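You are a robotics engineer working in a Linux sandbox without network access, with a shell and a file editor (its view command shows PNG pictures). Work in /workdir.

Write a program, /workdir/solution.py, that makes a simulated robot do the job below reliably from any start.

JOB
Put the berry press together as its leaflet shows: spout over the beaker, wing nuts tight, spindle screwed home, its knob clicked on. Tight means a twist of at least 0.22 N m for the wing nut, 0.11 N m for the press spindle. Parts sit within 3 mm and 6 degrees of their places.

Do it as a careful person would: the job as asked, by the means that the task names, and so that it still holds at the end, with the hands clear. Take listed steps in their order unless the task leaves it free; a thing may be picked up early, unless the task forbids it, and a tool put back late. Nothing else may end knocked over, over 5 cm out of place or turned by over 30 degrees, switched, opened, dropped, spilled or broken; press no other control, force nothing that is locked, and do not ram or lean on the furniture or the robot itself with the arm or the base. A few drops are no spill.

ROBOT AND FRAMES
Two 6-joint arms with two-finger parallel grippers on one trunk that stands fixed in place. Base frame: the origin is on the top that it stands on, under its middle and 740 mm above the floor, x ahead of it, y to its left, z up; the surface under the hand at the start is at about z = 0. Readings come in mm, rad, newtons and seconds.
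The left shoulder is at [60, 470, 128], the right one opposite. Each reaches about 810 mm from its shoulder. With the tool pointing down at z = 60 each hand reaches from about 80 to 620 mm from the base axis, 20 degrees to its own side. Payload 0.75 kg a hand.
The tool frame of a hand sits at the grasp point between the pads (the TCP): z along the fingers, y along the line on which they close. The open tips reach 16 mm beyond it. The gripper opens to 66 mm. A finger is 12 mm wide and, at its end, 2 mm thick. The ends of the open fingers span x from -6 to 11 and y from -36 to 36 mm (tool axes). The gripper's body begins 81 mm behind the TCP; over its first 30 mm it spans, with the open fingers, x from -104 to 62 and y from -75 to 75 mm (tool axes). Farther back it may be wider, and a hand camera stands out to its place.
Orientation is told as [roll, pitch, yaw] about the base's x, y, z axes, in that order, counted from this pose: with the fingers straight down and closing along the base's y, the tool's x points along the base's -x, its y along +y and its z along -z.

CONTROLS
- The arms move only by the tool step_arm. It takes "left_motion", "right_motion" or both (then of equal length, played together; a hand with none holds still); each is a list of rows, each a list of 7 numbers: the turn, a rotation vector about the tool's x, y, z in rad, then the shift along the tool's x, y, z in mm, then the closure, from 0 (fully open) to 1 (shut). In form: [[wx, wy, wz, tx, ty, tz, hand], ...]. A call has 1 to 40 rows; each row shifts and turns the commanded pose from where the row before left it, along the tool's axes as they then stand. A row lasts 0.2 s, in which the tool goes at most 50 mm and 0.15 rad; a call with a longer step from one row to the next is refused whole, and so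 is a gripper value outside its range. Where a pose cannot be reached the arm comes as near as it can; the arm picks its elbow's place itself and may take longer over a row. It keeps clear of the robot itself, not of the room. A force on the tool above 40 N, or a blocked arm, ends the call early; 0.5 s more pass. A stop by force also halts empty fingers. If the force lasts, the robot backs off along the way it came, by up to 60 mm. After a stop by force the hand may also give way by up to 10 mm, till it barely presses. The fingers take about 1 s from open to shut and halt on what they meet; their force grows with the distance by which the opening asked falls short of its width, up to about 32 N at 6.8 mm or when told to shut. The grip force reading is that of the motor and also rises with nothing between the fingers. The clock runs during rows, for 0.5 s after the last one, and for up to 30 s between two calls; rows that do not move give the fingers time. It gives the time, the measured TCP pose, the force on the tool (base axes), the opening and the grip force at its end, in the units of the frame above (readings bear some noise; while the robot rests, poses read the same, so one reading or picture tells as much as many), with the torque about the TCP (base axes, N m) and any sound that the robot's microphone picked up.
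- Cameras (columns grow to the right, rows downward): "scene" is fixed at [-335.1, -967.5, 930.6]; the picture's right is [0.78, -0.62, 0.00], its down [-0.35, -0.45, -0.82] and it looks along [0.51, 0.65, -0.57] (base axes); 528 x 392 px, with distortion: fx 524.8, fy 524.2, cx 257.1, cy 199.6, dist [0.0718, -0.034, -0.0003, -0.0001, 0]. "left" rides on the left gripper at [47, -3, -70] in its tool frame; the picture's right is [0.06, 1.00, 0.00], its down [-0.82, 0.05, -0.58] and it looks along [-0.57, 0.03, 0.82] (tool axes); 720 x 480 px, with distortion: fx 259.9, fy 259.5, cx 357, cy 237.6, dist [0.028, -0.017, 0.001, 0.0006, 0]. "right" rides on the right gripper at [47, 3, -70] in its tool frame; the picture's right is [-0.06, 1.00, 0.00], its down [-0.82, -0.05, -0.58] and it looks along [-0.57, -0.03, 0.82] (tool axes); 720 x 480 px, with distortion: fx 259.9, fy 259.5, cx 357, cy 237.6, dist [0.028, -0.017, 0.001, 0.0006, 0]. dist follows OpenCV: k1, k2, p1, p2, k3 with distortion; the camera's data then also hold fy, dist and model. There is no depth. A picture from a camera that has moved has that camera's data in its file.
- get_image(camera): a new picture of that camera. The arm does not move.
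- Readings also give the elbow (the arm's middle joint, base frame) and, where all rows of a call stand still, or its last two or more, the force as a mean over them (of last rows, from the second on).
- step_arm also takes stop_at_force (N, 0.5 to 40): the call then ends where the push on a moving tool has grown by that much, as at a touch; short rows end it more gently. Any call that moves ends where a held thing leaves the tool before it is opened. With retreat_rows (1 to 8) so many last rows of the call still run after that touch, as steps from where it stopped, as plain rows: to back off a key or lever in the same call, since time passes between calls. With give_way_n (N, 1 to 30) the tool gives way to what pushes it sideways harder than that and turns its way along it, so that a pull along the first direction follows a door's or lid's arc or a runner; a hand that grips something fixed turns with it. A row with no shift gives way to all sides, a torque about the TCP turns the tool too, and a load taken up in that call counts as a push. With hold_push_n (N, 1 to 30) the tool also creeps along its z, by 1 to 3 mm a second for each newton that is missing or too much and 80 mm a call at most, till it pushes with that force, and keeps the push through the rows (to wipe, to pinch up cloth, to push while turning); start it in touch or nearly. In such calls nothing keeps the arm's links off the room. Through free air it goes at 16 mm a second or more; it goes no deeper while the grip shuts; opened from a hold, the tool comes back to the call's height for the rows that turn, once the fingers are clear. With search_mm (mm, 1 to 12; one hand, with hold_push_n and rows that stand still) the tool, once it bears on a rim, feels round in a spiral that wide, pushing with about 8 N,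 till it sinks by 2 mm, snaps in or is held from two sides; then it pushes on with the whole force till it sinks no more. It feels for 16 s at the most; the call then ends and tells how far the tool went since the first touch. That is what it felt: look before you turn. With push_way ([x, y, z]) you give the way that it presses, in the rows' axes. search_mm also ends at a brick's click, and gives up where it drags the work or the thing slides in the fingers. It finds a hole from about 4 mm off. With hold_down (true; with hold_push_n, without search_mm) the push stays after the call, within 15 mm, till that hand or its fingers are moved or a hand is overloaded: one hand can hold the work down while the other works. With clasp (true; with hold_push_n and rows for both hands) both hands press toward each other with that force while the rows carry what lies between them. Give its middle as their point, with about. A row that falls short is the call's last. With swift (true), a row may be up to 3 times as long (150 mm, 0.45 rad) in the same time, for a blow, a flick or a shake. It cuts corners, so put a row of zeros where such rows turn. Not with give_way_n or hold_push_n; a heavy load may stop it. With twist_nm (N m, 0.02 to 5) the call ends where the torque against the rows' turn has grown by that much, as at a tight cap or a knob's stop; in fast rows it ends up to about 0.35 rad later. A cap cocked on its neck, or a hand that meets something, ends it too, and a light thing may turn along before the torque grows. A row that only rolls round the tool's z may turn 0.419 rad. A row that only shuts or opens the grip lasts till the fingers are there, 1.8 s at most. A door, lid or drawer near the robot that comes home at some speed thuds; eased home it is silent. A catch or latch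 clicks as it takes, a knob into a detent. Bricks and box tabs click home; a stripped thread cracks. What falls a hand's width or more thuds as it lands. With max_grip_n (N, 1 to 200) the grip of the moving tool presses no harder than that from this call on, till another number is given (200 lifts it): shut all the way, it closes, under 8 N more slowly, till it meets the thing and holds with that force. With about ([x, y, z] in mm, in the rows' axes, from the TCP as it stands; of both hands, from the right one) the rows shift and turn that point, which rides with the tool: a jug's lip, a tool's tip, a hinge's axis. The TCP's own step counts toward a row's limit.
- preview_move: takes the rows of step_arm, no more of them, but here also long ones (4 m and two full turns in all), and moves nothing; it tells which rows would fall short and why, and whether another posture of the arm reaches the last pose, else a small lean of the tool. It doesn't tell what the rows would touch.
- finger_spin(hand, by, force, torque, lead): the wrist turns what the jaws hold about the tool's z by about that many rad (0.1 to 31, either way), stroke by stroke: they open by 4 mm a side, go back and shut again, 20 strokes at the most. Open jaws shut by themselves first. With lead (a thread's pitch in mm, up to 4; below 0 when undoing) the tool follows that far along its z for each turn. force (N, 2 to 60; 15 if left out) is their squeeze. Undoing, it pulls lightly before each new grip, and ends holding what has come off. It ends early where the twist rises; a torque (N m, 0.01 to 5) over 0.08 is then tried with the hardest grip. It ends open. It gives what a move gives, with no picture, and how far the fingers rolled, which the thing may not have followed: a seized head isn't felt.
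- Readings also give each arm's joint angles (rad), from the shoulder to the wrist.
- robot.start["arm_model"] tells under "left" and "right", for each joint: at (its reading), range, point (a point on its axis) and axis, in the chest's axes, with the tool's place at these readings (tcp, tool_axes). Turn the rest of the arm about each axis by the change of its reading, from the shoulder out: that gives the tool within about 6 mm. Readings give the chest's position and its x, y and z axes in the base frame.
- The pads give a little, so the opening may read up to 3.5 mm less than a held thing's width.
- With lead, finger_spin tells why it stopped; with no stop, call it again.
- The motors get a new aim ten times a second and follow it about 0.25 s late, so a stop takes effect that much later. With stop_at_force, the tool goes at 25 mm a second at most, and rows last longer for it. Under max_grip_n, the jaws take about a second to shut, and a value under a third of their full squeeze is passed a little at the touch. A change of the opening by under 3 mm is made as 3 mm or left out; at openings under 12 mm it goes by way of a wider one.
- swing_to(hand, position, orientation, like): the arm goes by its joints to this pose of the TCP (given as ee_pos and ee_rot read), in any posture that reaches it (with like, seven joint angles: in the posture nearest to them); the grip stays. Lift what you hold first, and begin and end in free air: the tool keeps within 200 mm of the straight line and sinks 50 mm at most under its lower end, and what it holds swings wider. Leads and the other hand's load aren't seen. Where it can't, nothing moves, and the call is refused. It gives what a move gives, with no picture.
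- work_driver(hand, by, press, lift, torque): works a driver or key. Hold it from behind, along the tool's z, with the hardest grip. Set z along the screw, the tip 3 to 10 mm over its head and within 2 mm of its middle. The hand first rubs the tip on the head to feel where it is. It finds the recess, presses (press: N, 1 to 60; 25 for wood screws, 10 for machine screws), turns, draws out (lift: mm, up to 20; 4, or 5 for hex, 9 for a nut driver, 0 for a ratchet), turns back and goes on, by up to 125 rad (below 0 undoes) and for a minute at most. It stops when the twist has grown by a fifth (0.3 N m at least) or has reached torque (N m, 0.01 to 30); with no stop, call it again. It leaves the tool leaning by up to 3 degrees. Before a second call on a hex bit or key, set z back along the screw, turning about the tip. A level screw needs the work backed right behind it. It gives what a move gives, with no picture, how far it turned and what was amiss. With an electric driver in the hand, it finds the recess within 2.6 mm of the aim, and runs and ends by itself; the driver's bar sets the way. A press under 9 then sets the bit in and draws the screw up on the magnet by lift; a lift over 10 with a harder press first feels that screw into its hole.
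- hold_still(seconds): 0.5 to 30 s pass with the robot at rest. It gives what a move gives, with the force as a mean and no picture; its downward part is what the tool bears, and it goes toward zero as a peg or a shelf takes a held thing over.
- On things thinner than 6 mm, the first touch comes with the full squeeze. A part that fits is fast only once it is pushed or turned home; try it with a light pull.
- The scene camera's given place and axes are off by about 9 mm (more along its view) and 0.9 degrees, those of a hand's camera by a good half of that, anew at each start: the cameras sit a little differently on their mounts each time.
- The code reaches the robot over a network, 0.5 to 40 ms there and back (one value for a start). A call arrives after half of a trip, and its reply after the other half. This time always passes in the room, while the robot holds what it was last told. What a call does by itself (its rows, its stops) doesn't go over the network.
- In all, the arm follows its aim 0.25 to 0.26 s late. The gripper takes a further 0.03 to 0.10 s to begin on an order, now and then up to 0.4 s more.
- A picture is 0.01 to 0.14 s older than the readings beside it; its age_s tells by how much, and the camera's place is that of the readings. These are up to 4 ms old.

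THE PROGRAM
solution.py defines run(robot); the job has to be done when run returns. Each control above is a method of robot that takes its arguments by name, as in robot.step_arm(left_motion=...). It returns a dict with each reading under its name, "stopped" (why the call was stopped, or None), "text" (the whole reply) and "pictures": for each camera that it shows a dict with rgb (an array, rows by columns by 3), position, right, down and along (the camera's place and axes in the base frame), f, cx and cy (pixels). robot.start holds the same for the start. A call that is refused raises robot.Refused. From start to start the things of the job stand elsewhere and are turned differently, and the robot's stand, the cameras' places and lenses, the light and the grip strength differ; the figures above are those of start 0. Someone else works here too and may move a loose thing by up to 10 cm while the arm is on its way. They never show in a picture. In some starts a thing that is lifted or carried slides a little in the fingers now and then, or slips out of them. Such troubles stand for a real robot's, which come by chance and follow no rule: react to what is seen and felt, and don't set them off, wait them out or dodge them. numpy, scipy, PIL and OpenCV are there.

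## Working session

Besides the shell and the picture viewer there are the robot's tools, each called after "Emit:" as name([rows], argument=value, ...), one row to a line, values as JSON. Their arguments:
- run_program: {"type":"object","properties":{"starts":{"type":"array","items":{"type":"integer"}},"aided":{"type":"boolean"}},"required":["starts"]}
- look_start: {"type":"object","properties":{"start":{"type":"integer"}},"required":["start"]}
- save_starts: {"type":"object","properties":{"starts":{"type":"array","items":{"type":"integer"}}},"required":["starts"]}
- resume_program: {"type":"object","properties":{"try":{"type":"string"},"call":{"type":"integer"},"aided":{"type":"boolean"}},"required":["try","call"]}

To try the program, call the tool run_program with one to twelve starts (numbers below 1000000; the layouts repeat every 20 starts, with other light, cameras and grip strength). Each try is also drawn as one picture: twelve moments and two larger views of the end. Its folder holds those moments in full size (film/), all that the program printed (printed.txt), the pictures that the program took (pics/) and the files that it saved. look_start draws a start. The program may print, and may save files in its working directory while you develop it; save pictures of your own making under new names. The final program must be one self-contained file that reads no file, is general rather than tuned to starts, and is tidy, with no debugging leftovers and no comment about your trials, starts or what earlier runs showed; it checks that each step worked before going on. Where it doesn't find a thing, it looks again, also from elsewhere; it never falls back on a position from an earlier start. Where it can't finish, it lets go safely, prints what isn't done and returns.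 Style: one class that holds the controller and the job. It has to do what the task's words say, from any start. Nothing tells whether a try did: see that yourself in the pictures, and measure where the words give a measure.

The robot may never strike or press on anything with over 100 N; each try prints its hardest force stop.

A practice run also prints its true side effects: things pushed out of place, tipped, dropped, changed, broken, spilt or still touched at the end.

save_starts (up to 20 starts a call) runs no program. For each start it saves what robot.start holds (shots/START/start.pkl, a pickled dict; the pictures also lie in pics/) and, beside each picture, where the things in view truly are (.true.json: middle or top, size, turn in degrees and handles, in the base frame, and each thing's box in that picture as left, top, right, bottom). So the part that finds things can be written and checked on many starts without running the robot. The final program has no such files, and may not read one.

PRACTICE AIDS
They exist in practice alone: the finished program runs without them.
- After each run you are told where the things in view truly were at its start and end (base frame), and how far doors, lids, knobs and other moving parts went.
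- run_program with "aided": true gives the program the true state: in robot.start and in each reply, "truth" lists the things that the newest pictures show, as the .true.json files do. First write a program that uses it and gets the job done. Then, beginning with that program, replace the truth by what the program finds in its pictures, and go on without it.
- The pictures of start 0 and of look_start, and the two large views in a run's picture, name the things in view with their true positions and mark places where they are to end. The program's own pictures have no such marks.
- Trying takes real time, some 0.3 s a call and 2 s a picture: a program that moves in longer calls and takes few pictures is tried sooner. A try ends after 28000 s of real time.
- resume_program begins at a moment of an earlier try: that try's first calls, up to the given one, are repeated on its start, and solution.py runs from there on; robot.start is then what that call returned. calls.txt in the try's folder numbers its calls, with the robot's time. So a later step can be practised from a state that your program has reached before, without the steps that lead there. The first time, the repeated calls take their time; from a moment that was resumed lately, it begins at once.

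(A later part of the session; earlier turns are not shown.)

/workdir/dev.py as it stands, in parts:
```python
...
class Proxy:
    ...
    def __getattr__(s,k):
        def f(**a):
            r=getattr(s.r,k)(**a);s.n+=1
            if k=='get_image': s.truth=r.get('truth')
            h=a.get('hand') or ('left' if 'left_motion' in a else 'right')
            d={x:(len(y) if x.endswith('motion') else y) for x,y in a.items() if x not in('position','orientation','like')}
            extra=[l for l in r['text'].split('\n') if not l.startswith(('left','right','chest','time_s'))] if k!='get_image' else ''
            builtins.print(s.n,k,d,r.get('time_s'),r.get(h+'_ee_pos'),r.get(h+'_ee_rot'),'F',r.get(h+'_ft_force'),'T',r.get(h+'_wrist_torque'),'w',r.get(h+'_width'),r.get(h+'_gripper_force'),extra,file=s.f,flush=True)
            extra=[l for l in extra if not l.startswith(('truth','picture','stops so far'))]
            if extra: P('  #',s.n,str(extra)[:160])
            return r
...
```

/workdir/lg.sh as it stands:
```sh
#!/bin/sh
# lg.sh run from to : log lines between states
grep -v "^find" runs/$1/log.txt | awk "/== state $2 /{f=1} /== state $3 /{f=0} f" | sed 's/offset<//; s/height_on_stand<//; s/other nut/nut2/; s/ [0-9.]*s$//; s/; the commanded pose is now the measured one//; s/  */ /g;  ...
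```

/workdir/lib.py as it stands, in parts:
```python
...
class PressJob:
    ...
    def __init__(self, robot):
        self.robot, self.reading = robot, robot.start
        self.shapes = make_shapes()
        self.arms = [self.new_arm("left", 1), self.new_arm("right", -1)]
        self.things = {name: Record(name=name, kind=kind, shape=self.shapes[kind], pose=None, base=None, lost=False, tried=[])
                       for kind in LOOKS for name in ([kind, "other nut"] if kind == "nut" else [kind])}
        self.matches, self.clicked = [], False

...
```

Emit:
run_program(starts=[28,29,30,22], aided=true)

```text
start 28: the program ran to its end; ended at 1695 s after 640 calls; force stops 0; side effects: none; picture: runs/026_start28/film.png
truly, at the start (base frame, mm): press stand middle [326.0, 35.0, 109.0], turned -89.0 degrees; juice beaker middle [294.0, 396.0, 27.0], turned -101.0 degrees; juice pan middle [388.0, 231.0, 20.0], turned -89.0 degrees; drain disc middle [235.0, 226.0, 21.0], turned -176.0 degrees; stave basket middle [410.0, -148.0, 44.0], turned -89.0 degrees; pressing plate middle [302.0, -138.0, 40.0], turned 165.0 degrees; cross bar middle [337.0, -324.0, 19.0], turned 98.0 degrees; wing nut middle [393.0, -277.0, 17.0], turned -94.0 degrees; wing nut middle [210.0, -180.0, 17.0], turned -54.0 degrees; press spindle middle [379.0, 368.0, 20.0], turned 84.0 degrees; spindle knob middle [196.0, -275.0, 21.0], turned 60.0 degrees; berry press board middle [331.0, 35.0, 5.0], turned -89.0 degrees; spindle block middle [421.0, 349.0, 24.0], turned -89.0 degrees
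truly, at the end (base frame, mm): press stand middle [327.0, 35.0, 109.0], turned -89.0 degrees; juice beaker middle [261.0, 33.0, 41.0], turned -164.0 degrees; juice pan middle [343.0, 35.0, 82.0], turned -88.0 degrees; drain disc middle [358.0, 35.0, 87.0], turned -165.0 degrees; stave basket middle [358.0, 36.0, 110.0], turned -62.0 degrees; pressing plate middle [359.0, 36.0, 130.0], turned 165.0 degrees; cross bar middle [357.0, 35.0, 185.0], turned -89.0 degrees; wing nut middle [355.0, 121.0, 203.0], turned -133.0 degrees; wing nut middle [359.0, -49.0, 203.0], turned -152.0 degrees; press spindle middle [357.0, 35.0, 209.0], turned 66.0 degrees; spindle knob middle [357.0, 35.0, 251.0], turned 164.0 degrees; spindle block middle [434.0, 348.0, 24.0], turned -92.0 degrees; berry press leaflet middle [608.0, 368.0, 133.0], turned -88.0 degrees
The nut needs another try: the right arm was stopped: it fell short of its aim
The spindle needs another try: the fingers missed the spindle
The spindle needs another try: the spindle is not where it was

start 29: the program ran to its end; ended at 1549 s after 594 calls; force stops 0; side effects: none; picture: runs/026_start29/film.png
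truly, at the start (base frame, mm): press stand middle [308.0, -6.0, 109.0], turned 84.0 degrees; juice beaker middle [280.0, 328.0, 30.0], turned -26.0 degrees; juice pan middle [391.0, 189.0, 20.0], turned -94.0 degrees; drain disc middle [187.0, 201.0, 21.0], turned -168.0 degrees; stave basket middle [393.0, -218.0, 44.0], turned 76.0 degrees; pressing plate middle [453.0, -342.0, 38.0], turned -7.0 degrees; cross bar middle [276.0, -234.0, 20.0], turned -94.0 degrees; wing nut middle [219.0, -242.0, 17.0], turned 0.0 degrees; wing nut middle [470.0, -117.0, 9.0], turned 96.0 degrees; press spindle middle [188.0, 301.0, 19.0], turned 172.0 degrees; spindle knob middle [363.0, -351.0, 21.0], turned 178.0 degrees; berry press board middle [316.0, -1.0, 5.0], turned -94.0 degrees; spindle block middle [435.0, 303.0, 24.0], turned -94.0 degrees; berry press leaflet middle [615.0, 267.0, 133.0], turned -92.0 degrees
truly, at the end (base frame, mm): press stand middle [308.0, -6.0, 109.0], turned 84.0 degrees; juice beaker middle [374.0, -12.0, 41.0], turned 13.0 degrees; juice pan middle [294.0, -5.0, 82.0], turned 84.0 degrees; stave basket middle [279.0, -3.0, 110.0], turned 133.0 degrees; pressing plate middle [279.0, -3.0, 130.0], turned -5.0 degrees; cross bar middle [279.0, -2.0, 185.0], turned -96.0 degrees; wing nut middle [269.0, -87.0, 203.0], turned 127.0 degrees; wing nut middle [288.0, 82.0, 203.0], turned 174.0 degrees; press spindle middle [279.0, -2.0, 209.0], turned 20.0 degrees; spindle knob middle [279.0, -2.0, 251.0], turned -93.0 degrees; spindle block middle [435.0, 303.0, 24.0], turned -94.0 degrees; berry press leaflet middle [615.0, 267.0, 133.0], turned -92.0 degrees
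The plate needs another try: the right arm was stopped: stopped in row 8 (right hand): the held thing left the tool; the commanded pose is now the measured one
The bar needs another try: the right arm was stopped: stopped in row 8 (right hand): the held thing left the tool; the commanded pose is now the measured one
The nut needs another try: the right arm was stopped: stopped in row 5 (right hand): the held thing left the tool; the commanded pose is now the measured one
The spindle needs another try: the spindle is not where it was

start 30: the program ran to its end; ended at 1499 s after 618 calls; force stops 1, the hardest at 65 N; side effects: none; picture: runs/026_start30/film.png
truly, at the start (base frame, mm): press stand middle [337.0, -88.0, 109.0], turned -90.0 degrees; juice beaker middle [248.0, 246.0, 30.0], turned -54.0 degrees; juice pan middle [400.0, 107.0, 20.0], turned -90.0 degrees; drain disc middle [256.0, 101.0, 21.0], turned -90.0 degrees; stave basket middle [419.0, -273.0, 44.0], turned -90.0 degrees; pressing plate middle [413.0, -398.0, 40.0], turned -68.0 degrees; cross bar middle [308.0, -414.0, 20.0], turned -86.0 degrees; wing nut middle [197.0, -151.0, 17.0], turned 98.0 degrees; wing nut middle [202.0, -313.0, 17.0], turned 93.0 degrees; press spindle middle [202.0, 174.0, 21.0], turned -155.0 degrees; spindle knob middle [191.0, -388.0, 20.0], turned 138.0 degrees; berry press leaflet middle [619.0, 269.0, 133.0], turned -90.0 degrees; spindle block middle [435.0, 224.0, 24.0], turned -90.0 degrees; berry press board middle [342.0, -88.0, 5.0], turned -90.0 degrees
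truly, at the end (base frame, mm): press stand middle [336.0, -86.0, 109.0], turned -89.0 degrees; juice beaker middle [270.0, -88.0, 41.0], turned 139.0 degrees; juice pan middle [350.0, -84.0, 82.0], turned -91.0 degrees; drain disc middle [365.0, -84.0, 87.0], turned -115.0 degrees; stave basket middle [366.0, -84.0, 110.0], turned -1.0 degrees; pressing plate middle [365.0, -83.0, 130.0], turned -28.0 degrees; cross bar middle [366.0, -84.0, 185.0], turned -89.0 degrees; wing nut middle [364.0, 0.0, 203.0], turned -142.0 degrees; wing nut middle [368.0, -170.0, 203.0], turned -134.0 degrees; press spindle middle [366.0, -84.0, 208.0], turned 108.0 degrees; spindle knob middle [366.0, -84.0, 251.0], turned 32.0 degrees; spindle block middle [435.0, 225.0, 24.0], turned -90.0 degrees; berry press leaflet middle [619.0, 269.0, 133.0], turned -90.0 degrees
The basket needs another try: the basket does not sit in its place
The nut needs another try: the right arm was stopped: stopped in row 3 (right hand): the force on the tool passed its limit at 65 N (the readings are from after the stop); the commanded pose is now the measured one
The nut needs another try: the right arm was stopped: stopped in row 10 (right hand): the held thing left the tool; the commanded pose is now the measured one

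start 22: the program ran to its end; ended at 766 s after 367 calls; force stops 0; side effects: none; picture: runs/026_start22/film.png
truly, at the start (base frame, mm): press stand middle [235.0, -65.0, 107.0], turned 2.0 degrees; juice beaker middle [172.0, 334.0, 26.0], turned 138.0 degrees; juice pan middle [381.0, 171.0, 20.0], turned -88.0 degrees; drain disc middle [194.0, 101.0, 21.0], turned 104.0 degrees; stave basket middle [409.0, -208.0, 44.0], turned -88.0 degrees; pressing plate middle [454.0, -312.0, 40.0], turned 107.0 degrees; cross bar middle [322.0, -381.0, 20.0], turned -88.0 degrees; wing nut middle [272.0, -242.0, 17.0], turned 84.0 degrees; wing nut middle [274.0, -321.0, 17.0], turned 84.0 degrees; press spindle middle [327.0, 328.0, 19.0], turned 107.0 degrees; spindle knob middle [198.0, -357.0, 21.0], turned -146.0 degrees; spindle block middle [412.0, 289.0, 24.0], turned -88.0 degrees
truly, at the end (base frame, mm): press stand middle [230.0, -71.0, 107.0], turned -1.0 degrees; juice beaker middle [231.0, -136.0, 39.0], turned -45.0 degrees; juice pan middle [231.0, -56.0, 80.0], turned 0.0 degrees; drain disc middle [231.0, -42.0, 85.0], turned 46.0 degrees; stave basket middle [230.0, -41.0, 108.0], turned -108.0 degrees; pressing plate middle [231.0, -40.0, 128.0], turned 121.0 degrees; cross bar middle [240.0, -84.0, 175.0], turned -151.0 degrees; wing nut middle [272.0, -242.0, 17.0], turned 84.0 degrees; wing nut middle [274.0, -321.0, 17.0], turned 84.0 degrees; press spindle middle [327.0, 328.0, 19.0], turned 107.0 degrees; spindle knob middle [198.0, -357.0, 21.0], turned -146.0 degrees; spindle block middle [412.0, 289.0, 24.0], turned -88.0 degrees
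The pan needs another try: the pan has turned too far in the fingers
The pan needs another try: the pan does not go onto its seat
The pan needs another try: the pan has turned too far in the fingers
The plate needs another try: the plate has slipped in the fingers
The bar needs another try: the right arm was stopped: it fell short of its aim
The bar needs another try: the right arm was stopped: it fell short of its aim
The bar needs another try: the right arm was stopped: stopped in row 6 (right hand): the held thing left the tool; the commanded pose is now the measured one
The bar needs another try: the right arm was stopped: it fell short of its aim
The bar needs another try: the right arm was stopped: it fell short of its aim
The bar needs another try: the right arm was stopped: it fell short of its aim
The bar needs another try: the right arm was stopped: it fell short of its aim
Stopped, as the bar could not be fitted. Not done: bar, nut, nut, spindle, knob
```

```bash
cd /workdir && sh lg.sh 026_start22 0 2 150 | cut -c1-150 | head -60; echo ...; sh lg.sh 026_start22 4 X 150 | head -60
```

```text
== state 0 beaker call 46 real 367
plan left cost 1.63 w 50 pick lean 4 place lean 20 halfway False
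49 t129 l take beaker sc 0.60/222 w66.0 at [171.7 330.8 26.9] tilt 16.2 err [-0.3 -3.2 0.9] tilt 16
51 t131 l take beaker sc 0.61/256 w66.0 at [172.4 330.9 27.7] tilt 16.3 err [0.4 -3.1 1.7] tilt 16
55 t138 l track beaker sc 0.63/257 w48.4 at [171.5 331.6 66.4] tilt 16.0 err [0.5 -2.4 1.4] tilt 16 slid 1.5mm 1.5deg
60 t169 l track beaker sc 0.58/239 w48.4 off [-5. -0.3 18.6] tilt 0.2 yaw 176 | st 0.53/261 err [-0.1 0.6 0.7] tilt 1 slid 1.5mm 4.4deg
62 t171 l track beaker sc 0.56/230 w48.4 off [0.2 -1.4 13.1] tilt 0.9 yaw 174 | st 0.51/267 err [0.2 0.1 0.2] tilt 1 slid 1.5mm 5.7deg
64 t172 l track beaker sc 0.55/228 w48.4 off [-0.4 0.4 11.2] tilt 0.5 yaw 175 | st 0.50/255 err [-0.2 0.4 0.3] tilt 1 slid 1.5mm 5.2deg
66 t174 l track beaker sc 0.56/215 w48.4 off [0.1 -0.3 2. ] tilt 0.3 yaw 174 | st 0.51/222 err [0.4 -0.2 0.1] tilt 1 slid 1.4mm 5.9deg
68 t176 l track beaker sc 0.57/208 w48.4 off [-0.1 -0.2 1.4] tilt 0.3 yaw 174 | st 0.53/217 err [0.1 0. 0.5] tilt 1 slid 1.4mm 6.1deg
71 t181 l sits beaker sc 0.60/194 w60.4 off [0.1 0.2 -0.5] tilt 0.3 yaw -179 | st 0.60/253 err [0.3 0.2 -0.4] tilt 1
72 t181 l sits beaker sc 0.58/194 w60.4 off [-0. -0. -0.5] tilt 0.0 yaw -178 | st 0.57/251 err [0.3 0.2 -0.4] tilt 1
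== state 1 pan call 72 real 498
plan left cost 0.35 w 7.8 pick lean 5 place lean 6 halfway False
75 t194 l take pan sc 0.67/375 w23.4 at [385.5 169.4 20.5] tilt 0.4 err [4.5 -1.6 0.5] tilt 0
77 t196 l take pan sc 0.64/334 w23.4 at [386.2 169.4 21.1] tilt 0.3 err [5.2 -1.6 1.1] tilt 0
81 t202 l track pan sc 0.60/293 w7.2 at [386.6 170.5 59.1] tilt 0.8 err [5.6 -2.5 1.1] tilt 0 slid 2.5mm 4.5deg
83 t211 l track pan sc 0.59/293 w7.2 off [-1.4 0.3 27.4] tilt 0.2 yaw 7 | st 0.76/48 err [4.8 1.1 1.5] tilt 2 slid 3.9mm 10.8deg
85 t213 l track pan sc 0.59/293 w7.2 off [0.3 0.3 15.3] tilt 0.1 yaw 5 | st 0.75/78 err [6.4 1.2 1.5] tilt 2 slid 5.4mm 16.5deg
87 t216 l track pan sc 0.58/296 w7.2 off [0.4 -3.6 6.4] tilt 6.6 yaw 9 | st 0.64/121 err [7.4 0.7 0.1] tilt 7 slid 7.5mm 25.6deg
89 t219 l track pan sc 0.54/320 w7.2 off [0.9 -4.3 6.5] tilt 6.8 yaw 18 | st 0.61/145 err [10.1 0.6 0.4] tilt 7 slid 12.2mm 43.7deg
!! The pan needs another try: the pan has turned too far in the fingers
92 t234 l track pan sc 0.57/311 w7.2 at [387.4 168.9 60.2] tilt 4.0 err [2.4 -10.1 2.2] tilt 3 slid 12.4mm 45.6deg
94 t236 l track pan sc 0.54/344 w7.2 at [384.9 169.1 31.2] tilt 0.1 err [0.9 -9.9 1.2] tilt 1 slid 11.7mm 42.6deg
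98 t243 l set_down pan sc 0.56/480 w24.1 at [385. 169.4 20.7] tilt 0.6 err [2. -10.6 0.7] tilt 0
plan left cost 0.34 w 7.8 pick lean 5 place lean 6 halfway False
101 t253 l take pan sc 0.64/380 w24.1 at [385.7 169.6 20.3] tilt 0.4 err [2.7 -10.4 0.3] tilt 0
103 t255 l take pan sc 0.60/335 w24.1 at [386.2 169.7 20.6] tilt 0.5 err [3.2 -10.3 0.6] tilt 0
107 t261 l track pan sc 0.55/292 w7.0 at [387.6 169.7 58.5] tilt 0.6 err [2.6 -10.3 1.5] tilt 0 slid 1.7mm 1.3deg
109 t270 l track pan sc 0.53/291 w7.0 off [-1.5 0.8 26. ] tilt 0.8 yaw -5 | st 0.68/48 err [8.5 -1.8 0.9] tilt 1 slid 0.7mm 3.8deg
111 t272 l track pan sc 0.55/293 w7.0 off [-1.6 -1.9 15.5] tilt 0.3 yaw -4 | st 0.63/60 err [8.1 -1.2 0.6] tilt 2 slid 1.2mm 7.3deg
113 t274 l track pan sc 0.53/293 w7.0 off [0.4 -1. 14.6] tilt 0.0 yaw 1 | st 0.54/56 err [8.1 -1.3 -0.3] tilt 2 slid 1.1mm 6.9deg
115 t276 l track pan sc 0.53/290 w7.0 off [0.3 -0.9 14.6] tilt 0.2 yaw 1 | st 0.56/57 err [8.2 -2.2 -1.4] tilt 2 slid 0.9mm 5.6deg
117 t278 l track pan sc 0.54/295 w7.0 off [0.7 0.8 10.9] tilt 1.1 yaw -4 | st 0.55/65 err [7.2 -1.3 0.3] tilt 1 slid 1.9mm 10.0deg
119 t283 l track pan sc 0.55/293 w7.2 off [-0.3 -1.3 10. ] tilt 2.7 yaw 1 | st 0.59/66 err [6.4 -2. 0.8] tilt 3 slid 1.8mm 9.7deg
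121 t285 l track pan sc 0.55/292 w7.2 off [0.8 0.6 22.5] tilt 1.7 yaw -3 | st 0.65/49 err [6.1 -1.9 1.2] tilt 3 slid 2.2mm 12.3deg
123 t287 l track pan sc 0.55/298 w7.2 off [-0.2 0.9 16.6] tilt 0.2 yaw -6 | st 0.66/48 err [4.8 -1.3 0.7] tilt 1 slid 3.6mm 17.7deg
125 t290 l track pan sc 0.55/298 w7.2 off [-0.2 -0.9 10. ] tilt 3.8 yaw -3 | st 0.50/56 err [4.9 0.6 2.1] tilt 4 slid 4.7mm 21.1deg
127 t295 l track pan sc 0.54/302 w7.5 off [-0.1 -2.6 10. ] tilt 2.7 yaw -1 | st 0.47/48 err [5.6 -1.4 0.8] tilt 2 slid 5.1mm 22.1deg
129 t296 l track pan sc 0.55/302 w7.2 off [0.3 2.2 21.8] tilt 5.0 yaw 1 | st 0.47/40 err [5.7 -0.8 1.7] tilt 6 slid 4.0mm 19.5deg
131 t299 l track pan sc 0.56/304 w7.2 off [1. 2.5 16.7] tilt 0.2 yaw 0 | st 0.56/44 err [5.6 1.2 2.8] tilt 1 slid 3.9mm 19.2deg
133 t300 l track pan sc 0.58/304 w7.2 off [1.9 0.2 15.4] tilt 0.1 yaw -0 | st 0.55/47 err [6.5 1. 2.5] tilt 1 slid 3.9mm 19.3deg
135 t303 l track pan sc 0.57/298 w7.3 off [1. -2.4 9.7] tilt 4.6 yaw -2 | st 0.40/63 err [4.7 1.2 2.9] tilt 4 slid 4.7mm 21.5deg
137 t308 l track pan sc 0.56/299 w7.7 off [-0.4 -3.8 12. ] tilt 2.7 yaw -1 | st 0.50/44 err [3.1 0.6 2.8] tilt 3 slid 5.2mm 22.8deg
139 t310 l track pan sc 0.57/305 w7.2 off [-1.5 -0.3 21.3] tilt 5.1 yaw 2 | st 0.65/32 err [4.2 -0.3 2.2] tilt 6 slid 3.9mm 19.6deg
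141 t312 l track pan sc 0.57/305 w7.2 off [1. 0. 15.4] tilt 0.3 yaw 0 | st 0.57/44 err [6.6 0.8 2.6] tilt 2 slid 3.9mm 19.8deg
143 t314 l track pan sc 0.56/307 w7.2 off [-1.1 2.5 16.2] tilt 0.2 yaw 0 | st 0.70/36 err [6.5 1.1 3.3] tilt 2 slid 3.9mm 19.6deg
145 t315 l track pan sc 0.57/305 w7.2 off [-2.1 1.3 17. ] tilt 0.1 yaw -0 | st 0.62/37 err [5.5 1. 3.1] tilt 1 slid 3.9mm 19.8deg
147 t317 l track pan sc 0.58/305 w7.2 off [-0.2 -0. 16.5] tilt 0.1 yaw 0 | st 0.66/36 err [6.5 1.7 3.6] tilt 1 slid 3.9mm 19.7deg
149 t318 l track pan sc 0.58/305 w7.2 off [1.4 0.9 16.9] tilt 0.2 yaw -0 | st 0.57/44 err [6.9 2.6 5. ] tilt 2 slid 3.9mm 19.7deg
151 t321 l track pan sc 0.56/302 w7.7 off [0.5 -0.8 10.1] tilt 5.9 yaw -2 | st 0.46/56 err [6.2 2. 4.6] tilt 5 slid 5.2mm 22.8deg
153 t326 l track pan sc 0.57/301 w8.1 off [1.4 -0.4 11.8] tilt 4.5 yaw -2 | st 0.40/39 err [6. 2.2 5. ] tilt 4 slid 5.7mm 25.8deg
155 t328 l track pan sc 0.53/325 w7.2 off [-2.5 0.2 24.5] tilt 7.1 yaw -0 | st 0.64/32 err [4.6 1.7 4.8] tilt 8 slid 4.7mm 23.4deg
157 t330 l track pan sc 0.54/327 w7.2 off [-2.2 -1.1 17.2] tilt 1.6 yaw 0 | st 0.59/32 err [3.4 1.4 4. ] tilt 3 slid 4.5mm 22.7deg
159 t332 l track pan sc 0.53/316 w7.2 off [-0.1 -1.1 15.1] tilt 0.2 yaw 1 | st 0.53/34 err [3.9 1.8 3.2] tilt 2 slid 4.2mm 21.7deg
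161 t334 l track pan sc 0.57/307 w7.2 off [0.5 -2.8 12. ] tilt 2.2 yaw 2 | st 0.49/49 err [3.9 1.5 2.8] tilt 2 slid 3.8mm 20.1deg
163 t339 l track pan sc 0.59/300 w7.4 off [0.2 -2.1 11. ] tilt 3.0 yaw -0 | st 0.49/52 err [4.1 1.3 2. ] tilt 3 slid 4.2mm 20.8deg
165 t341 l track pan sc 0.56/306 w7.2 off [0.5 1.4 21. ] tilt 3.5 yaw 1 | st 0.44/41 err [4.8 0.6 2.4] tilt 5 slid 3.6mm 19.3deg
!! The pan needs another try: the pan does not go onto its seat
168 t351 l track pan sc 0.57/305 w7.2 off [-0.9 -1.7 26.6] tilt 0.5 yaw -1 | st 0.67/31 err [4.1 -1. 1.7] tilt 1 slid 3.6mm 19.3deg
...
== state 4 plate call 274 real 1251
plan right cost 0.01 w 23.6 pick lean 1 place lean 1 halfway False
277 t548 r take plate sc 0.60/217 w40.1 at [458.5 -313.3 40.4] tilt 0.8 err [4.5 -1.3 0.4] tilt 0
279 t550 r take plate sc 0.62/235 w40.1 at [458.4 -313.4 40.5] tilt 0.2 err [4.4 -1.4 0.5] tilt 0
283 t556 r track plate sc 0.48/233 w22.7 at [459.4 -312.6 79.8] tilt 1.5 err [5.4 -1.6 -1.2] tilt 0 slid 2.0mm 4.4deg
285 t563 r track plate sc 0.50/232 w22.7 off [-1.8 -2.6 62.2] tilt 0.9 yaw 12 | st 0.52/274 err [0.3 0.4 -0.3] tilt 3 slid 1.7mm 3.2deg
287 t566 r track plate sc 0.50/230 w22.7 off [0.4 -0.5 50.5] tilt 0.3 yaw 14 | st 0.52/271 err [0.9 0.4 0.1] tilt 2 slid 1.9mm 2.0deg
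289 t568 r track plate sc 0.49/230 w22.7 off [0.3 0. 39.8] tilt 0.4 yaw 14 | st 0.54/272 err [-0.2 0.7 1.3] tilt 3 slid 1.3mm 1.8deg
291 t572 r track plate sc 0.31/180 w22.7 off [-8.2 -2.6 2.5] tilt 8.0 yaw 7 | st 0.50/267 err [-4.8 -1.5 2.8] tilt 1 slid 4.3mm 12.2deg
!! The plate needs another try: the plate has slipped in the fingers
plan right cost 0.01 w 23.6 pick lean 0 place lean 1 halfway False
309 t628 r take plate sc 0.60/218 w39.7 at [457.8 -314.4 41.2] tilt 0.9 err [4.8 -1.4 1.2] tilt 0
311 t630 r take plate sc 0.57/238 w39.7 at [457.6 -314.6 40.4] tilt 0.5 err [4.6 -1.6 0.4] tilt 0
317 t639 r track plate sc 0.49/229 w22.7 at [457.1 -314.5 78.8] tilt 1.5 err [5.1 -0.5 -0.2] tilt 0 slid 1.9mm 1.9deg
319 t645 r track plate sc 0.51/235 w22.7 off [-1.5 -3.8 59.8] tilt 0.7 yaw 10 | st 0.53/275 err [-0. 0.2 0.3] tilt 2 slid 2.3mm 4.8deg
321 t647 r track plate sc 0.52/232 w22.7 off [0.2 -0. 50.2] tilt 0.7 yaw 13 | st 0.54/268 err [-0.4 0.1 -0.3] tilt 2 slid 2.2mm 2.8deg
323 t650 r track plate sc 0.54/231 w22.7 off [0.7 0.6 41.9] tilt 0.4 yaw 14 | st 0.52/267 err [-0. 0.2 1.4] tilt 3 slid 1.1mm 1.3deg
325 t654 r track plate sc 0.38/225 w22.7 off [0.6 0.6 -0.5] tilt 1.7 yaw 14 | st 0.51/234 err [0.5 -0. 0.1] tilt 2 slid 2.6mm 3.4deg
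328 t661 r sits plate sc 0.43/207 w33.7 off [-0.6 -0.1 1.3] tilt 2.5 yaw 15 | st 0.54/286 err [-0.6 -0.1 1.8] tilt 1
329 t661 r sits plate sc 0.46/221 w33.7 off [0.3 1. 1.4] tilt 0.1 yaw 15 | st 0.54/283 err [-0.6 -0. 2. ] tilt 1
== state 5 bar call 329 real 1479
plan right cost 0.09 w 29.6 pick lean 5 place lean 1 halfway False
332 t672 r take bar sc 0.76/237 w45.6 at [326. -381.5 20.6] tilt 4.7 err [4. -0.5 0.6] tilt 5
334 t674 r take bar sc 0.70/258 w45.6 at [326.2 -381.4 20.4] tilt 4.8 err [4.2 -0.4 0.4] tilt 5
338 t680 r track bar sc 0.68/245 w29.6 at [322.6 -381.1 58.4] tilt 4.7 err [4.6 -0.1 0.4] tilt 5 slid 1.4mm 0.1deg
340 t687 r track bar sc 0.60/249 w29.6 off [1.9 -2.2 47.8] tilt 1.1 yaw 0 | st 0.54/170 err [2.3 0.5 -0.7] tilt 1 slid 2.3mm 1.2deg
342 t690 r track bar sc 0.62/248 w29.6 off [0.5 0.2 34.9] tilt 0.0 yaw -0 | st 0.55/166 err [2.1 0.7 -1.6] tilt 0 slid 2.1mm 1.0deg
344 t692 r track bar sc 0.61/249 w29.6 off [1. -0.7 31.4] tilt 0.9 yaw 0 | st 0.52/167 err [1.6 0.7 -1. ] tilt 1 slid 2.1mm 1.1deg
346 t698 r track bar sc 0.61/251 w29.6 off [1.3 -0.5 27.9] tilt 2.2 yaw 0 | st 0.51/165 err [2.4 0.9 -1.6] tilt 2 slid 2.3mm 1.0deg
348 t701 r track bar sc 0.65/233 w29.6 off [0.6 -0.7 24.3] tilt 6.1 yaw 1 | st 0.51/167 err [1.6 0.7 -0.2] tilt 6 slid 1.2mm 8.6deg
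!! The bar needs another try: the right arm was stopped: it fell short of its aim
!! The bar needs another try: the right arm was stopped: it fell short of its aim
 # 353 ['stopped in row 6 (right hand): the held thing left the tool']
!! The bar needs another try: the right arm was stopped: stopped in row 6 (right hand): the held thing left the tool
!! The bar needs another try: the right arm was stopped: it fell short of its aim
!! The bar needs another try: the right arm was stopped: it fell short of its aim
!! The bar needs another try: the right arm was stopped: it fell short of its aim
!! The bar needs another try: the right arm was stopped: it fell short of its aim
!! Stopped, as the bar could not be fitted. Not done: bar, nut, nut, spindle, knob
real 1756
```

View /workdir/runs/026_start22/film.png

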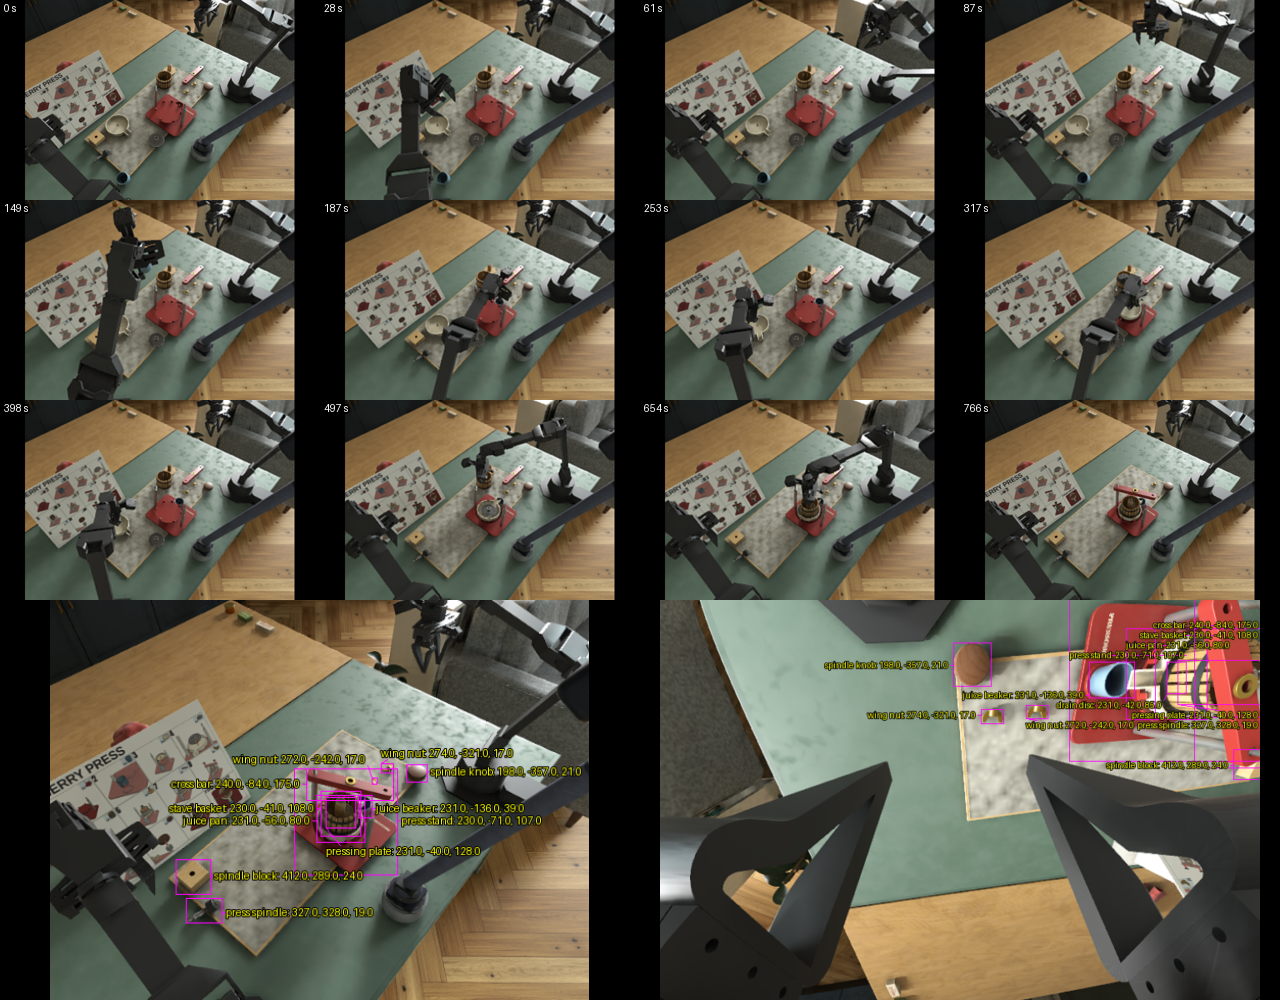

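```bash
cd /workdir && awk '$1>=339' runs/026_start22/replies.txt | grep -v get_image | sed "s/'left_motion'/L/; s/'right_motion'/R/; s/\['truth.*//; s/'max_grip_n'/g/" | cut -c1-150; python3 - <<'EOF'
import cv2,numpy as np
r='runs/026_start22/'
ims=[cv2.resize(cv2.imread(r+f'o{n:04d}.jpg'),None,fx=.7,fy=.7,interpolation=cv2.INTER_AREA) for n in (77,81,85,291,342,348)]
cv2.imwrite('v/a.png',np.vstack([np.hstack(ims[:3]),np.hstack(ims[3:])]))
EOF
```

```text
339 step_arm {R: 25} 687.3 [236.3, -43.8, 241.4] [-0.023, -0.004, 0.082] F [-2.6, -5.2, -5.5] T [-0.09, 0.08, 0.04] w 29.6 32.8 []
341 step_arm {R: 4} 689.7 [235.6, -41.8, 228.8] [-0.014, 0.007, 0.075] F [3.3, 10.8, 0.1] T [-0.17, -0.01, 0.0] w 29.6 32.9 []
343 step_arm {R: 5} 692.1 [236.1, -43.2, 225.2] [0.002, 0.0, 0.085] F [5.2, 10.3, 3.9] T [-0.07, 0.16, 0.06] w 29.6 33.2 []
345 step_arm {R: 20} 697.7 [236.8, -42.9, 221.9] [-0.002, 0.005, 0.086] F [4.7, 8.7, 0.2] T [-0.08, 0.11, 0.01] w 29.6 33.2 []
347 step_arm {R: 10} 701.1 [237.6, -43.5, 216.4] [0.038, -0.056, 0.087] F [3.2, 5.2, 15.4] T [-0.04, 0.29, 0.11] w 29.6 33.1 []
349 step_arm {R: 10} 704.6 [236.4, -43.7, 215.9] [0.079, -0.18, 0.068] F [-1.4, -3.4, 17.4] T [-0.1, 0.24, -0.04] w 29.8 33.1 []
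350 swing_to {'hand': 'right'} 705.4 [236.4, -43.7, 215.9] [0.081, -0.182, 0.068] F [1.3, 4.1, -2.7] T [0.02, -0.19, 0.05] w 29.8 32.8 []
351 step_arm {R: 8} 711.0 [231.9, -58.1, 222.5] [0.014, -0.15, 0.113] F [7.7, 15.4, -22.0] T [0.16, -0.13, 0.4] w 30.0 33.0 []
352 swing_to {'hand': 'right'} 711.9 [232.0, -57.7, 220.5] [0.017, -0.148, 0.117] F [2.9, 8.6, -0.2] T [-0.11, -0.03, 0.04] w 29.9 33.0 []
353 step_arm {R: 8} 718.9 [231.9, -57.3, 260.4] [0.023, -0.145, 0.117] F [-1.4, -2.2, -1.0] T [0.11, -0.02, 0.03] w 0.0 16.9 ['stopped in row 6 (right
354 swing_to {'hand': 'right'} 719.6 [232.2, -56.5, 260.1] [0.026, -0.146, 0.117] F [3.2, 7.8, 3.5] T [-0.11, 0.06, 0.0] w 0.0 16.8 []
355 step_arm {R: 2, g: 200} 726.6 [232.2, -56.8, 260.5] [0.026, -0.146, 0.117] F [-0.6, -2.1, -1.6] T [0.04, -0.05, -0.01] w 66.0 0.1 []
356 step_arm {R: 15} 731.8 [251.5, -102.8, 191.9] [0.297, 0.553, -0.499] F [-4.3, 9.4, 33.2] T [0.83, -0.63, 0.63] w 66.0 0.7 []
357 swing_to {'hand': 'right'} 732.6 [251.1, -103.2, 192.4] [0.298, 0.555, -0.499] F [-1.1, -0.9, 0.7] T [0.03, -0.16, -0.06] w 66.0 0.3 []
358 step_arm {R: 2, g: 200} 737.6 [251.1, -103.3, 193.0] [0.298, 0.557, -0.497] F [-0.2, -0.5, -1.1] T [0.02, -0.11, -0.06] w 66.0 0.1 []
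359 step_arm {R: 5} 740.9 [251.8, -103.4, 192.2] [0.295, 0.559, -0.503] F [-10.0, 3.2, 35.6] T [1.16, -0.78, 0.41] w 66.0 0.2 []
360 swing_to {'hand': 'right'} 741.7 [251.6, -103.4, 192.6] [0.3, 0.561, -0.495] F [1.7, 2.1, 0.5] T [-0.09, 0.03, 0.14] w 65.9 0.2 []
361 step_arm {R: 2, g: 200} 746.0 [251.6, -103.4, 192.7] [0.302, 0.56, -0.496] F [1.9, 1.9, 0.6] T [-0.11, 0.04, 0.09] w 66.0 0.1 []
362 step_arm {R: 5} 749.3 [252.8, -104.1, 192.1] [0.295, 0.559, -0.504] F [-9.0, 2.6, 36.8] T [1.11, -0.72, 0.51] w 66.0 0.5 []
363 swing_to {'hand': 'right'} 750.1 [252.6, -104.2, 192.5] [0.3, 0.562, -0.499] F [2.0, 2.3, 0.6] T [-0.08, 0.03, 0.07] w 65.9 0.0 []
364 step_arm {R: 2, g: 200} 755.2 [252.6, -104.2, 192.6] [0.3, 0.56, -0.499] F [1.3, 1.4, -0.4] T [-0.1, 0.03, 0.06] w 66.0 0.1 []
365 step_arm {R: 5} 758.4 [253.4, -104.4, 192.0] [0.297, 0.562, -0.506] F [-11.0, 0.9, 34.9] T [1.17, -0.74, 0.45] w 66.0 0.1 []
366 swing_to {'hand': 'right'} 759.2 [252.9, -104.7, 192.4] [0.299, 0.564, -0.502] F [-1.0, -0.6, 0.3] T [0.08, -0.16, -0.06] w 66.0 0.3 []
367 step_arm {R: 14} 765.9 [265.7, -421.4, 324.3] [0.136, 0.148, 0.061] F [1.3, 1.1, -2.1] T [0.06, -0.08, 0.0] w 66.0 0.0 []
```

View /workdir/v/a.png

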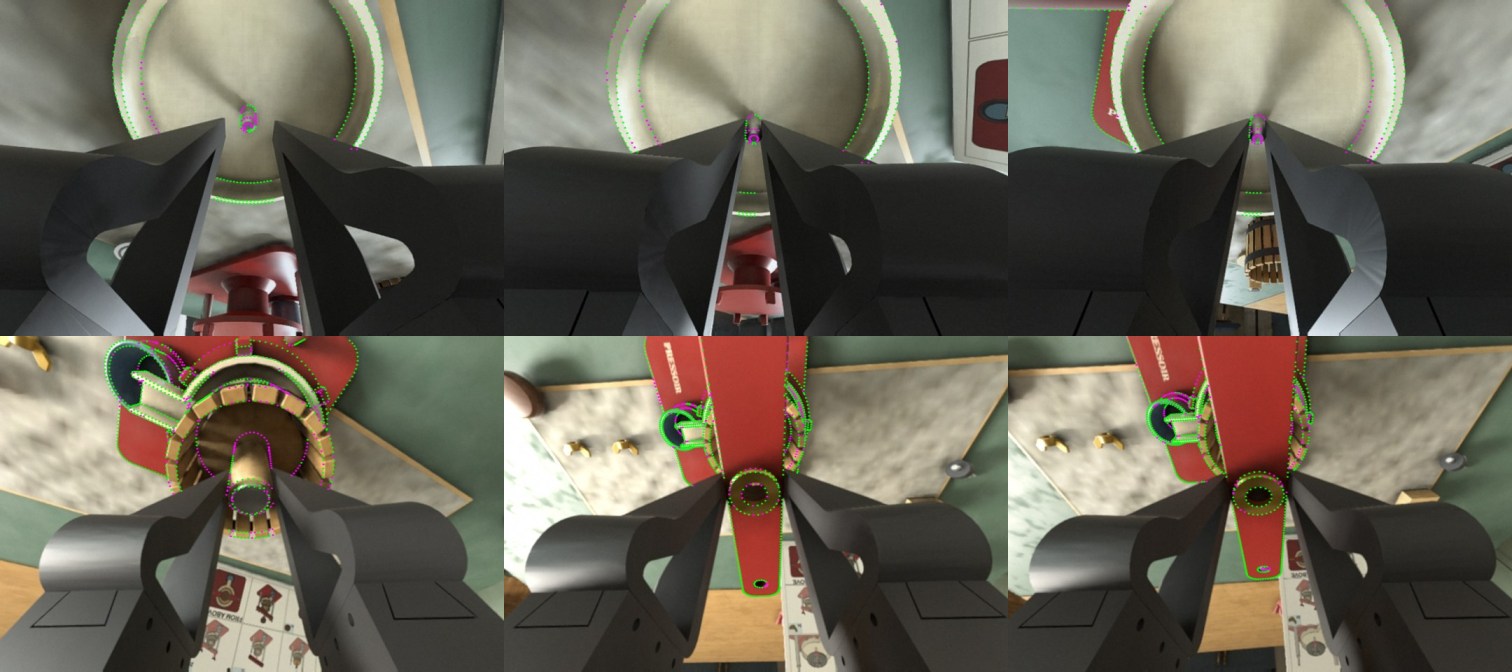

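```bash
cd /workdir && f(){ grep -v "^find" runs/$1/log.txt | sed 's/ [0-9.]*s$//; s/; the commanded pose is now the measured one//; s/  */ /g; s/\[ /[/g; s/other nut/nut2/' ; }; echo 28; f 026_start28 | grep -B6 -A3 '!!' | cut -c1-150; grep "^find" runs/026_start28/log.txt | tail -5;  echo 29; f 026_start29 | grep -B3 '!!' | cut -c1-150;  grep "^find" runs/026_start29/log.txt | tail -7
```

```text
28
 # 377 ['stopped in row 5 (right hand): the torque grew by the amount asked']
 roll 1 31->58/135 w 22.9 tw -0.00 err [-0.2 -0.3 -0. ]
 roll 0 58->62/62 w 22.9 tw 0.04 err [-0.3 -0.4 0.5]
 roll 0 62->66/66 w 23.2 tw 0.05 err [-0.2 -0.3 -0.1]
 roll 0 66->68/70 w 23.8 tw 0.34 err [-0.5 -0.7 -0.4]
 roll 0 68->70/74 w 24.1 tw 0.72 err [-0.7 -1. -0.1]
!! The nut needs another try: the right arm was stopped: it fell short of its aim
391 t994 r height_on_stand<tighten_nut nut sc 0.57/109 w53.9 off [0.5 0.4 -7.1] tilt 0.1 yaw 126 | st 0.57/292 err [0.7 0.8 0.2] tilt 0
 # 395 ['stopped in row 5 (right hand): the torque grew by the amount asked']
 roll 1 -137->-109/135 w 23.5 tw -0.00 err [-0.1 -0.2 2.1]
--
 roll 0 -98->-96/-93 w 24.6 tw 0.55 err [0.3 0.4 4.2]
402 t1008 r height_on_stand<tighten_nut nut sc 0.57/119 w53.6 off [0.4 0.3 -7.5] tilt 0.2 yaw -63 | st 0.61/302 err [0.6 0.8 -0.2] tilt 0
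== state 8 spindle call 403 real 2002
plan left cost 5.34 w 11.2 pick lean 52 place lean 0 halfway True
408 t1046 l take spindle sc 0.50/164 w27.8 at [381.6 369.8 22.6] tilt 75.2 err [1.6 1.8 2.6] tilt 75
410 t1049 l take spindle sc 0.44/190 w27.8 at [381.1 369.9 22.4] tilt 76.0 err [1.1 1.9 2.4] tilt 75
!! The spindle needs another try: the fingers missed the spindle
plan right cost 1.70 w 29 pick lean 47 place lean 50 halfway False
430 t1128 r take spindle sc 0.03/131 w44.7 at [522.2 -495.2 27.3] tilt 97.6 err [131.2 -864.2 7.3] tilt 75
!! The spindle needs another try: the spindle is not where it was
plan left cost 18.14 w 11.2 pick lean 53 place lean 8 halfway True
484 t1314 l take spindle sc 0.52/164 w27.0 at [391.5 371. 21.6] tilt 74.9 err [0.5 2. 1.6] tilt 75
486 t1316 l take spindle sc 0.46/202 w27.0 at [391.9 370.9 22.7] tilt 75.0 err [0.9 1.9 2.7] tilt 75
find spindle 0.50 21s (array([377.4, 368. ,  22. ]), 74)
find spindle 0.50 29s (array([ 521.3, -494.9,   20.9]), 94)
find spindle 0.23 31s (array([ 450.9, -669.3,    7.7]), 82)
find spindle 0.49 19s (array([387.8, 370.8,  20.8]), 75)
find spindle 0.46 21s (array([268.2, 272.7,  23.1]), 80)
29
174 t388 r take plate sc 0.64/231 w39.6 at [465.4 -340.5 38.6] tilt 12.0 err [12.4 1.5 0.6] tilt 12
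176 t391 r take plate sc 0.61/270 w39.6 at [465.6 -340.6 38.7] tilt 11.7 err [12.6 1.4 0.7] tilt 12
 # 179 ['stopped in row 8 (right hand): the held thing left the tool']
!! The plate needs another try: the right arm was stopped: stopped in row 8 (right hand): the held thing left the tool
--
217 t486 r take bar sc 0.73/215 w45.6 at [287.6 -234.3 20.6] tilt 2.1 err [11.6 -0.3 0.6] tilt 0
219 t488 r take bar sc 0.69/232 w45.6 at [287.7 -235. 20.5] tilt 0.7 err [11.7 -1. 0.5] tilt 0
 # 222 ['stopped in row 8 (right hand): the held thing left the tool']
!! The bar needs another try: the right arm was stopped: stopped in row 8 (right hand): the held thing left the tool
--
278 t656 r take nut2 sc 0.61/106 w32.7 at [419.8 -226.1 20.4] tilt 1.2 err [11.8 1.9 0.4] tilt 0
282 t662 r track nut2 sc 0.65/102 w15.3 at [420.6 -226.4 62.1] tilt 1.0 err [12.6 0.6 0.1] tilt 1 slid 0.8mm 0.3deg
 # 283 ['stopped in row 5 (right hand): the held thing left the tool']
!! The nut needs another try: the right arm was stopped: stopped in row 5 (right hand): the held thing left the tool
--
== state 8 spindle call 457 real 2382
plan left cost 0.78 w 29 pick lean 36 place lean 35 halfway False
460 t1174 l take spindle sc 0.16/145 w44.7 at [199.1 302.1 16.5] tilt 72.5 err [10.1 -9.9 -2.5] tilt 71
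!! The spindle needs another try: the spindle is not where it was
find other nut 0.62 12s (array([ 231.1, -241.2,   17.6]), 91)
find spindle 0.54 20s (array([197.7, 301.5,  21.3]), 70)
find plate 0.58 2s (array([ 475.9, -336.1,   37.1]), 9)
find bar 0.72 0s (array([ 287.6, -234. ,   20.3]), 0)
find other nut 0.63 8s (array([ 412. , -198.8,   20.4]), 2)
find spindle 0.45 21s (array([413.2,   4.8,  28.2]), 74)
find spindle 0.48 43s (array([198.1, 312.8,  20.4]), 71)
```

```bash
cd /workdir && f(){ grep -v "^find" runs/$1/log.txt | sed 's/ [0-9.]*s$//; s/; the commanded pose is now the measured one//; s/  */ /g; s/\[ /[/g; s/other nut/nut2/' ; }; echo 30; f 026_start30 | grep -B9 -A5 '!!' | cut -c1-150; grep -h "drew\|landing" runs/026*/log.txt; for s in 28 29 30; do grep "== state" runs/026_start$s/log.txt | awk '{printf "%s:%s ",$4,$8}'; tail -1 runs/026_start$s/log.txt; done
```

```text
30
154 t358 r track basket sc 0.44/434 w5.5 off [0.3 -1.7 12.2] tilt 0.2 yaw 149 | st 0.64/87 err [-0.1 0.4 1. ] tilt 0 slid 1.4mm 1.4deg
156 t360 r track basket sc 0.45/434 w5.5 off [-0.7 -0.4 13.3] tilt 0.2 yaw 149 | st 0.63/83 err [0.1 0.5 1. ] tilt 0 slid 1.4mm 1.2deg
158 t362 r track basket sc 0.42/448 w5.9 off [-0.5 1. 6.3] tilt 1.6 yaw 149 | st 0.64/79 err [-0.1 -0.1 1.1] tilt 2 slid 2.6mm 2.1deg
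160 t368 r track basket sc 0.41/412 w5.5 off [0.1 1.9 1.8] tilt 1.7 yaw 149 | st 0.55/72 err [0.9 -0.6 1.6] tilt 1 slid 2.5mm 3.1deg
162 t370 r track basket sc 0.41/411 w5.5 off [-0.7 1.9 1.2] tilt 0.3 yaw 149 | st 0.57/73 err [1. -0.3 1. ] tilt 1 slid 2.4mm 3.0deg
165 t376 r sits basket sc 0.48/460 w15.6 off [-1.4 1.8 0. ] tilt 0.4 yaw 149 | st 0.60/145 err [0.2 -0.1 0.8] tilt 0
166 t376 r sits basket sc 0.51/448 w15.6 off [-1.5 2.2 -0.1] tilt 0.1 yaw 148 | st 0.60/144 err [0.1 0.2 0.7] tilt 0
169 t383 r sits basket sc 0.50/325 w65.9 off [-2.2 2.5 0.2] tilt 0.1 yaw 150 | st 0.56/410 err [-0.5 0.4 1. ] tilt 0
170 t383 r sits basket sc 0.51/323 w65.9 off [-2.3 2.4 0.2] tilt 0.0 yaw 149 | st 0.57/411 err [-0.6 0.4 1. ] tilt 0
!! The basket needs another try: the basket does not sit in its place
plan right cost 0.03 w 5.4 pick lean 0 place lean 0 halfway False
174 t399 r take basket sc 0.55/363 w21.4 at [368.4 -86.5 111.4] tilt 0.3 err [-0.6 -0.5 1.4] tilt 0
176 t402 r take basket sc 0.47/403 w21.4 at [368. -86.9 111.3] tilt 0.3 err [-1. -0.9 1.3] tilt 0
181 t409 r track basket sc 0.50/425 w6.6 at [367.9 -85.2 151.6] tilt 0.1 err [-1.1 -0.2 1.6] tilt 0 slid 1.3mm 6.9deg
183 t412 r track basket sc 0.51/426 w6.6 off [2.1 -1.8 37.4] tilt 0.3 yaw 151 | st 0.54/219 err [-0.3 0.1 1.2] tilt 0 slid 1.3mm 1.2deg
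--
 roll 0 -76->135/135 w 23.8 tw 0.05 err [1.8 -2.6 5.9]
 roll 0 -76->134/135 w 25.4 tw 0.14 err [1.7 -6.1 7.6]
 roll 0 -76->135/135 w 23.8 tw 0.00 err [-1.1 -0.9 10.8]
326 t759 r height_on_stand<tighten_nut nut2 sc 0.26/128 w53.8 off [-0.4 0.1 -3.7] tilt 0.3 yaw 55 | st 0.55/178 err [-0.6 -0.1 2.8] tilt 0
 roll 0 -63->134/135 w 23.8 tw 0.04 err [0.8 -2.1 3.8]
 roll 0 -77->134/135 w 25.0 tw 0.04 err [1. -2.6 3.1]
 # 333 ['stopped in row 15 (right hand): the torque grew by the amount asked']
 roll 1 -76->101/135 w 23.0 tw -0.01 err [-0.3 -0.1 1.8]
 # 335 ['stopped in row 3 (right hand): the force on the tool passed its limit at 65 N (the readings are from after the stop); the commanded pose is n
!! The nut needs another try: the right arm was stopped: stopped in row 3 (right hand): the force on the tool passed its limit at 65 N (the readings a
344 t839 r height_on_stand<tighten_nut nut2 sc 0.28/116 w53.8 off [-0.2 -0. -5.1] tilt 0.2 yaw 65 | st 0.57/181 err [0.6 1.7 1.5] tilt 0
 # 349 ['stopped in row 10 (right hand): the held thing left the tool']
!! The nut needs another try: the right arm was stopped: stopped in row 10 (right hand): the held thing left the tool
356 t881 r height_on_stand<tighten_nut nut2 sc 0.49/103 w53.8 off [-0.2 -0.1 -5.5] tilt 0.4 yaw 54 | st 0.58/192 err [0.6 1.6 2. ] tilt 0
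 # 361 ['stopped in row 12 (right hand): the torque grew by the amount asked']
 roll 1 -62->59/135 w 23.4 tw -0.02 err [-0.3 -0.4 -3.5]
 roll 0 59->63/63 w 23.4 tw 0.00 err [-0.3 -0.4 -7.1]
365 t894 r height_on_stand<tighten_nut nut2 sc 0.46/127 w54.2 off [0. 0.2 -5.2] tilt 0.5 yaw 134 | st 0.39/134 err [0.7 1.9 2.4] tilt 0
drew back by [ 0.4 -0.6  0.9] axis [-0.1  0.2  1. ]
drew back by [-2.1  0.  -0.2] axis [-0.1 -0.2  1. ]
drew back by [-0.6 -2.   2.2] axis [-0.1 -0.1  1. ]
beaker:371 pan:480 disc:568 basket:644 plate:744 bar:816 nut:908 nut:1379 spindle:2002 knob:3062 real 3263
beaker:483 pan:560 disc:669 basket:752 plate:872 bar:1023 nut:1186 nut:1862 spindle:2382 knob:3008 real 3189
beaker:485 pan:558 disc:664 basket:751 plate:956 bar:1050 nut:1134 nut:1826 spindle:2345 knob:2807 real 2970
```

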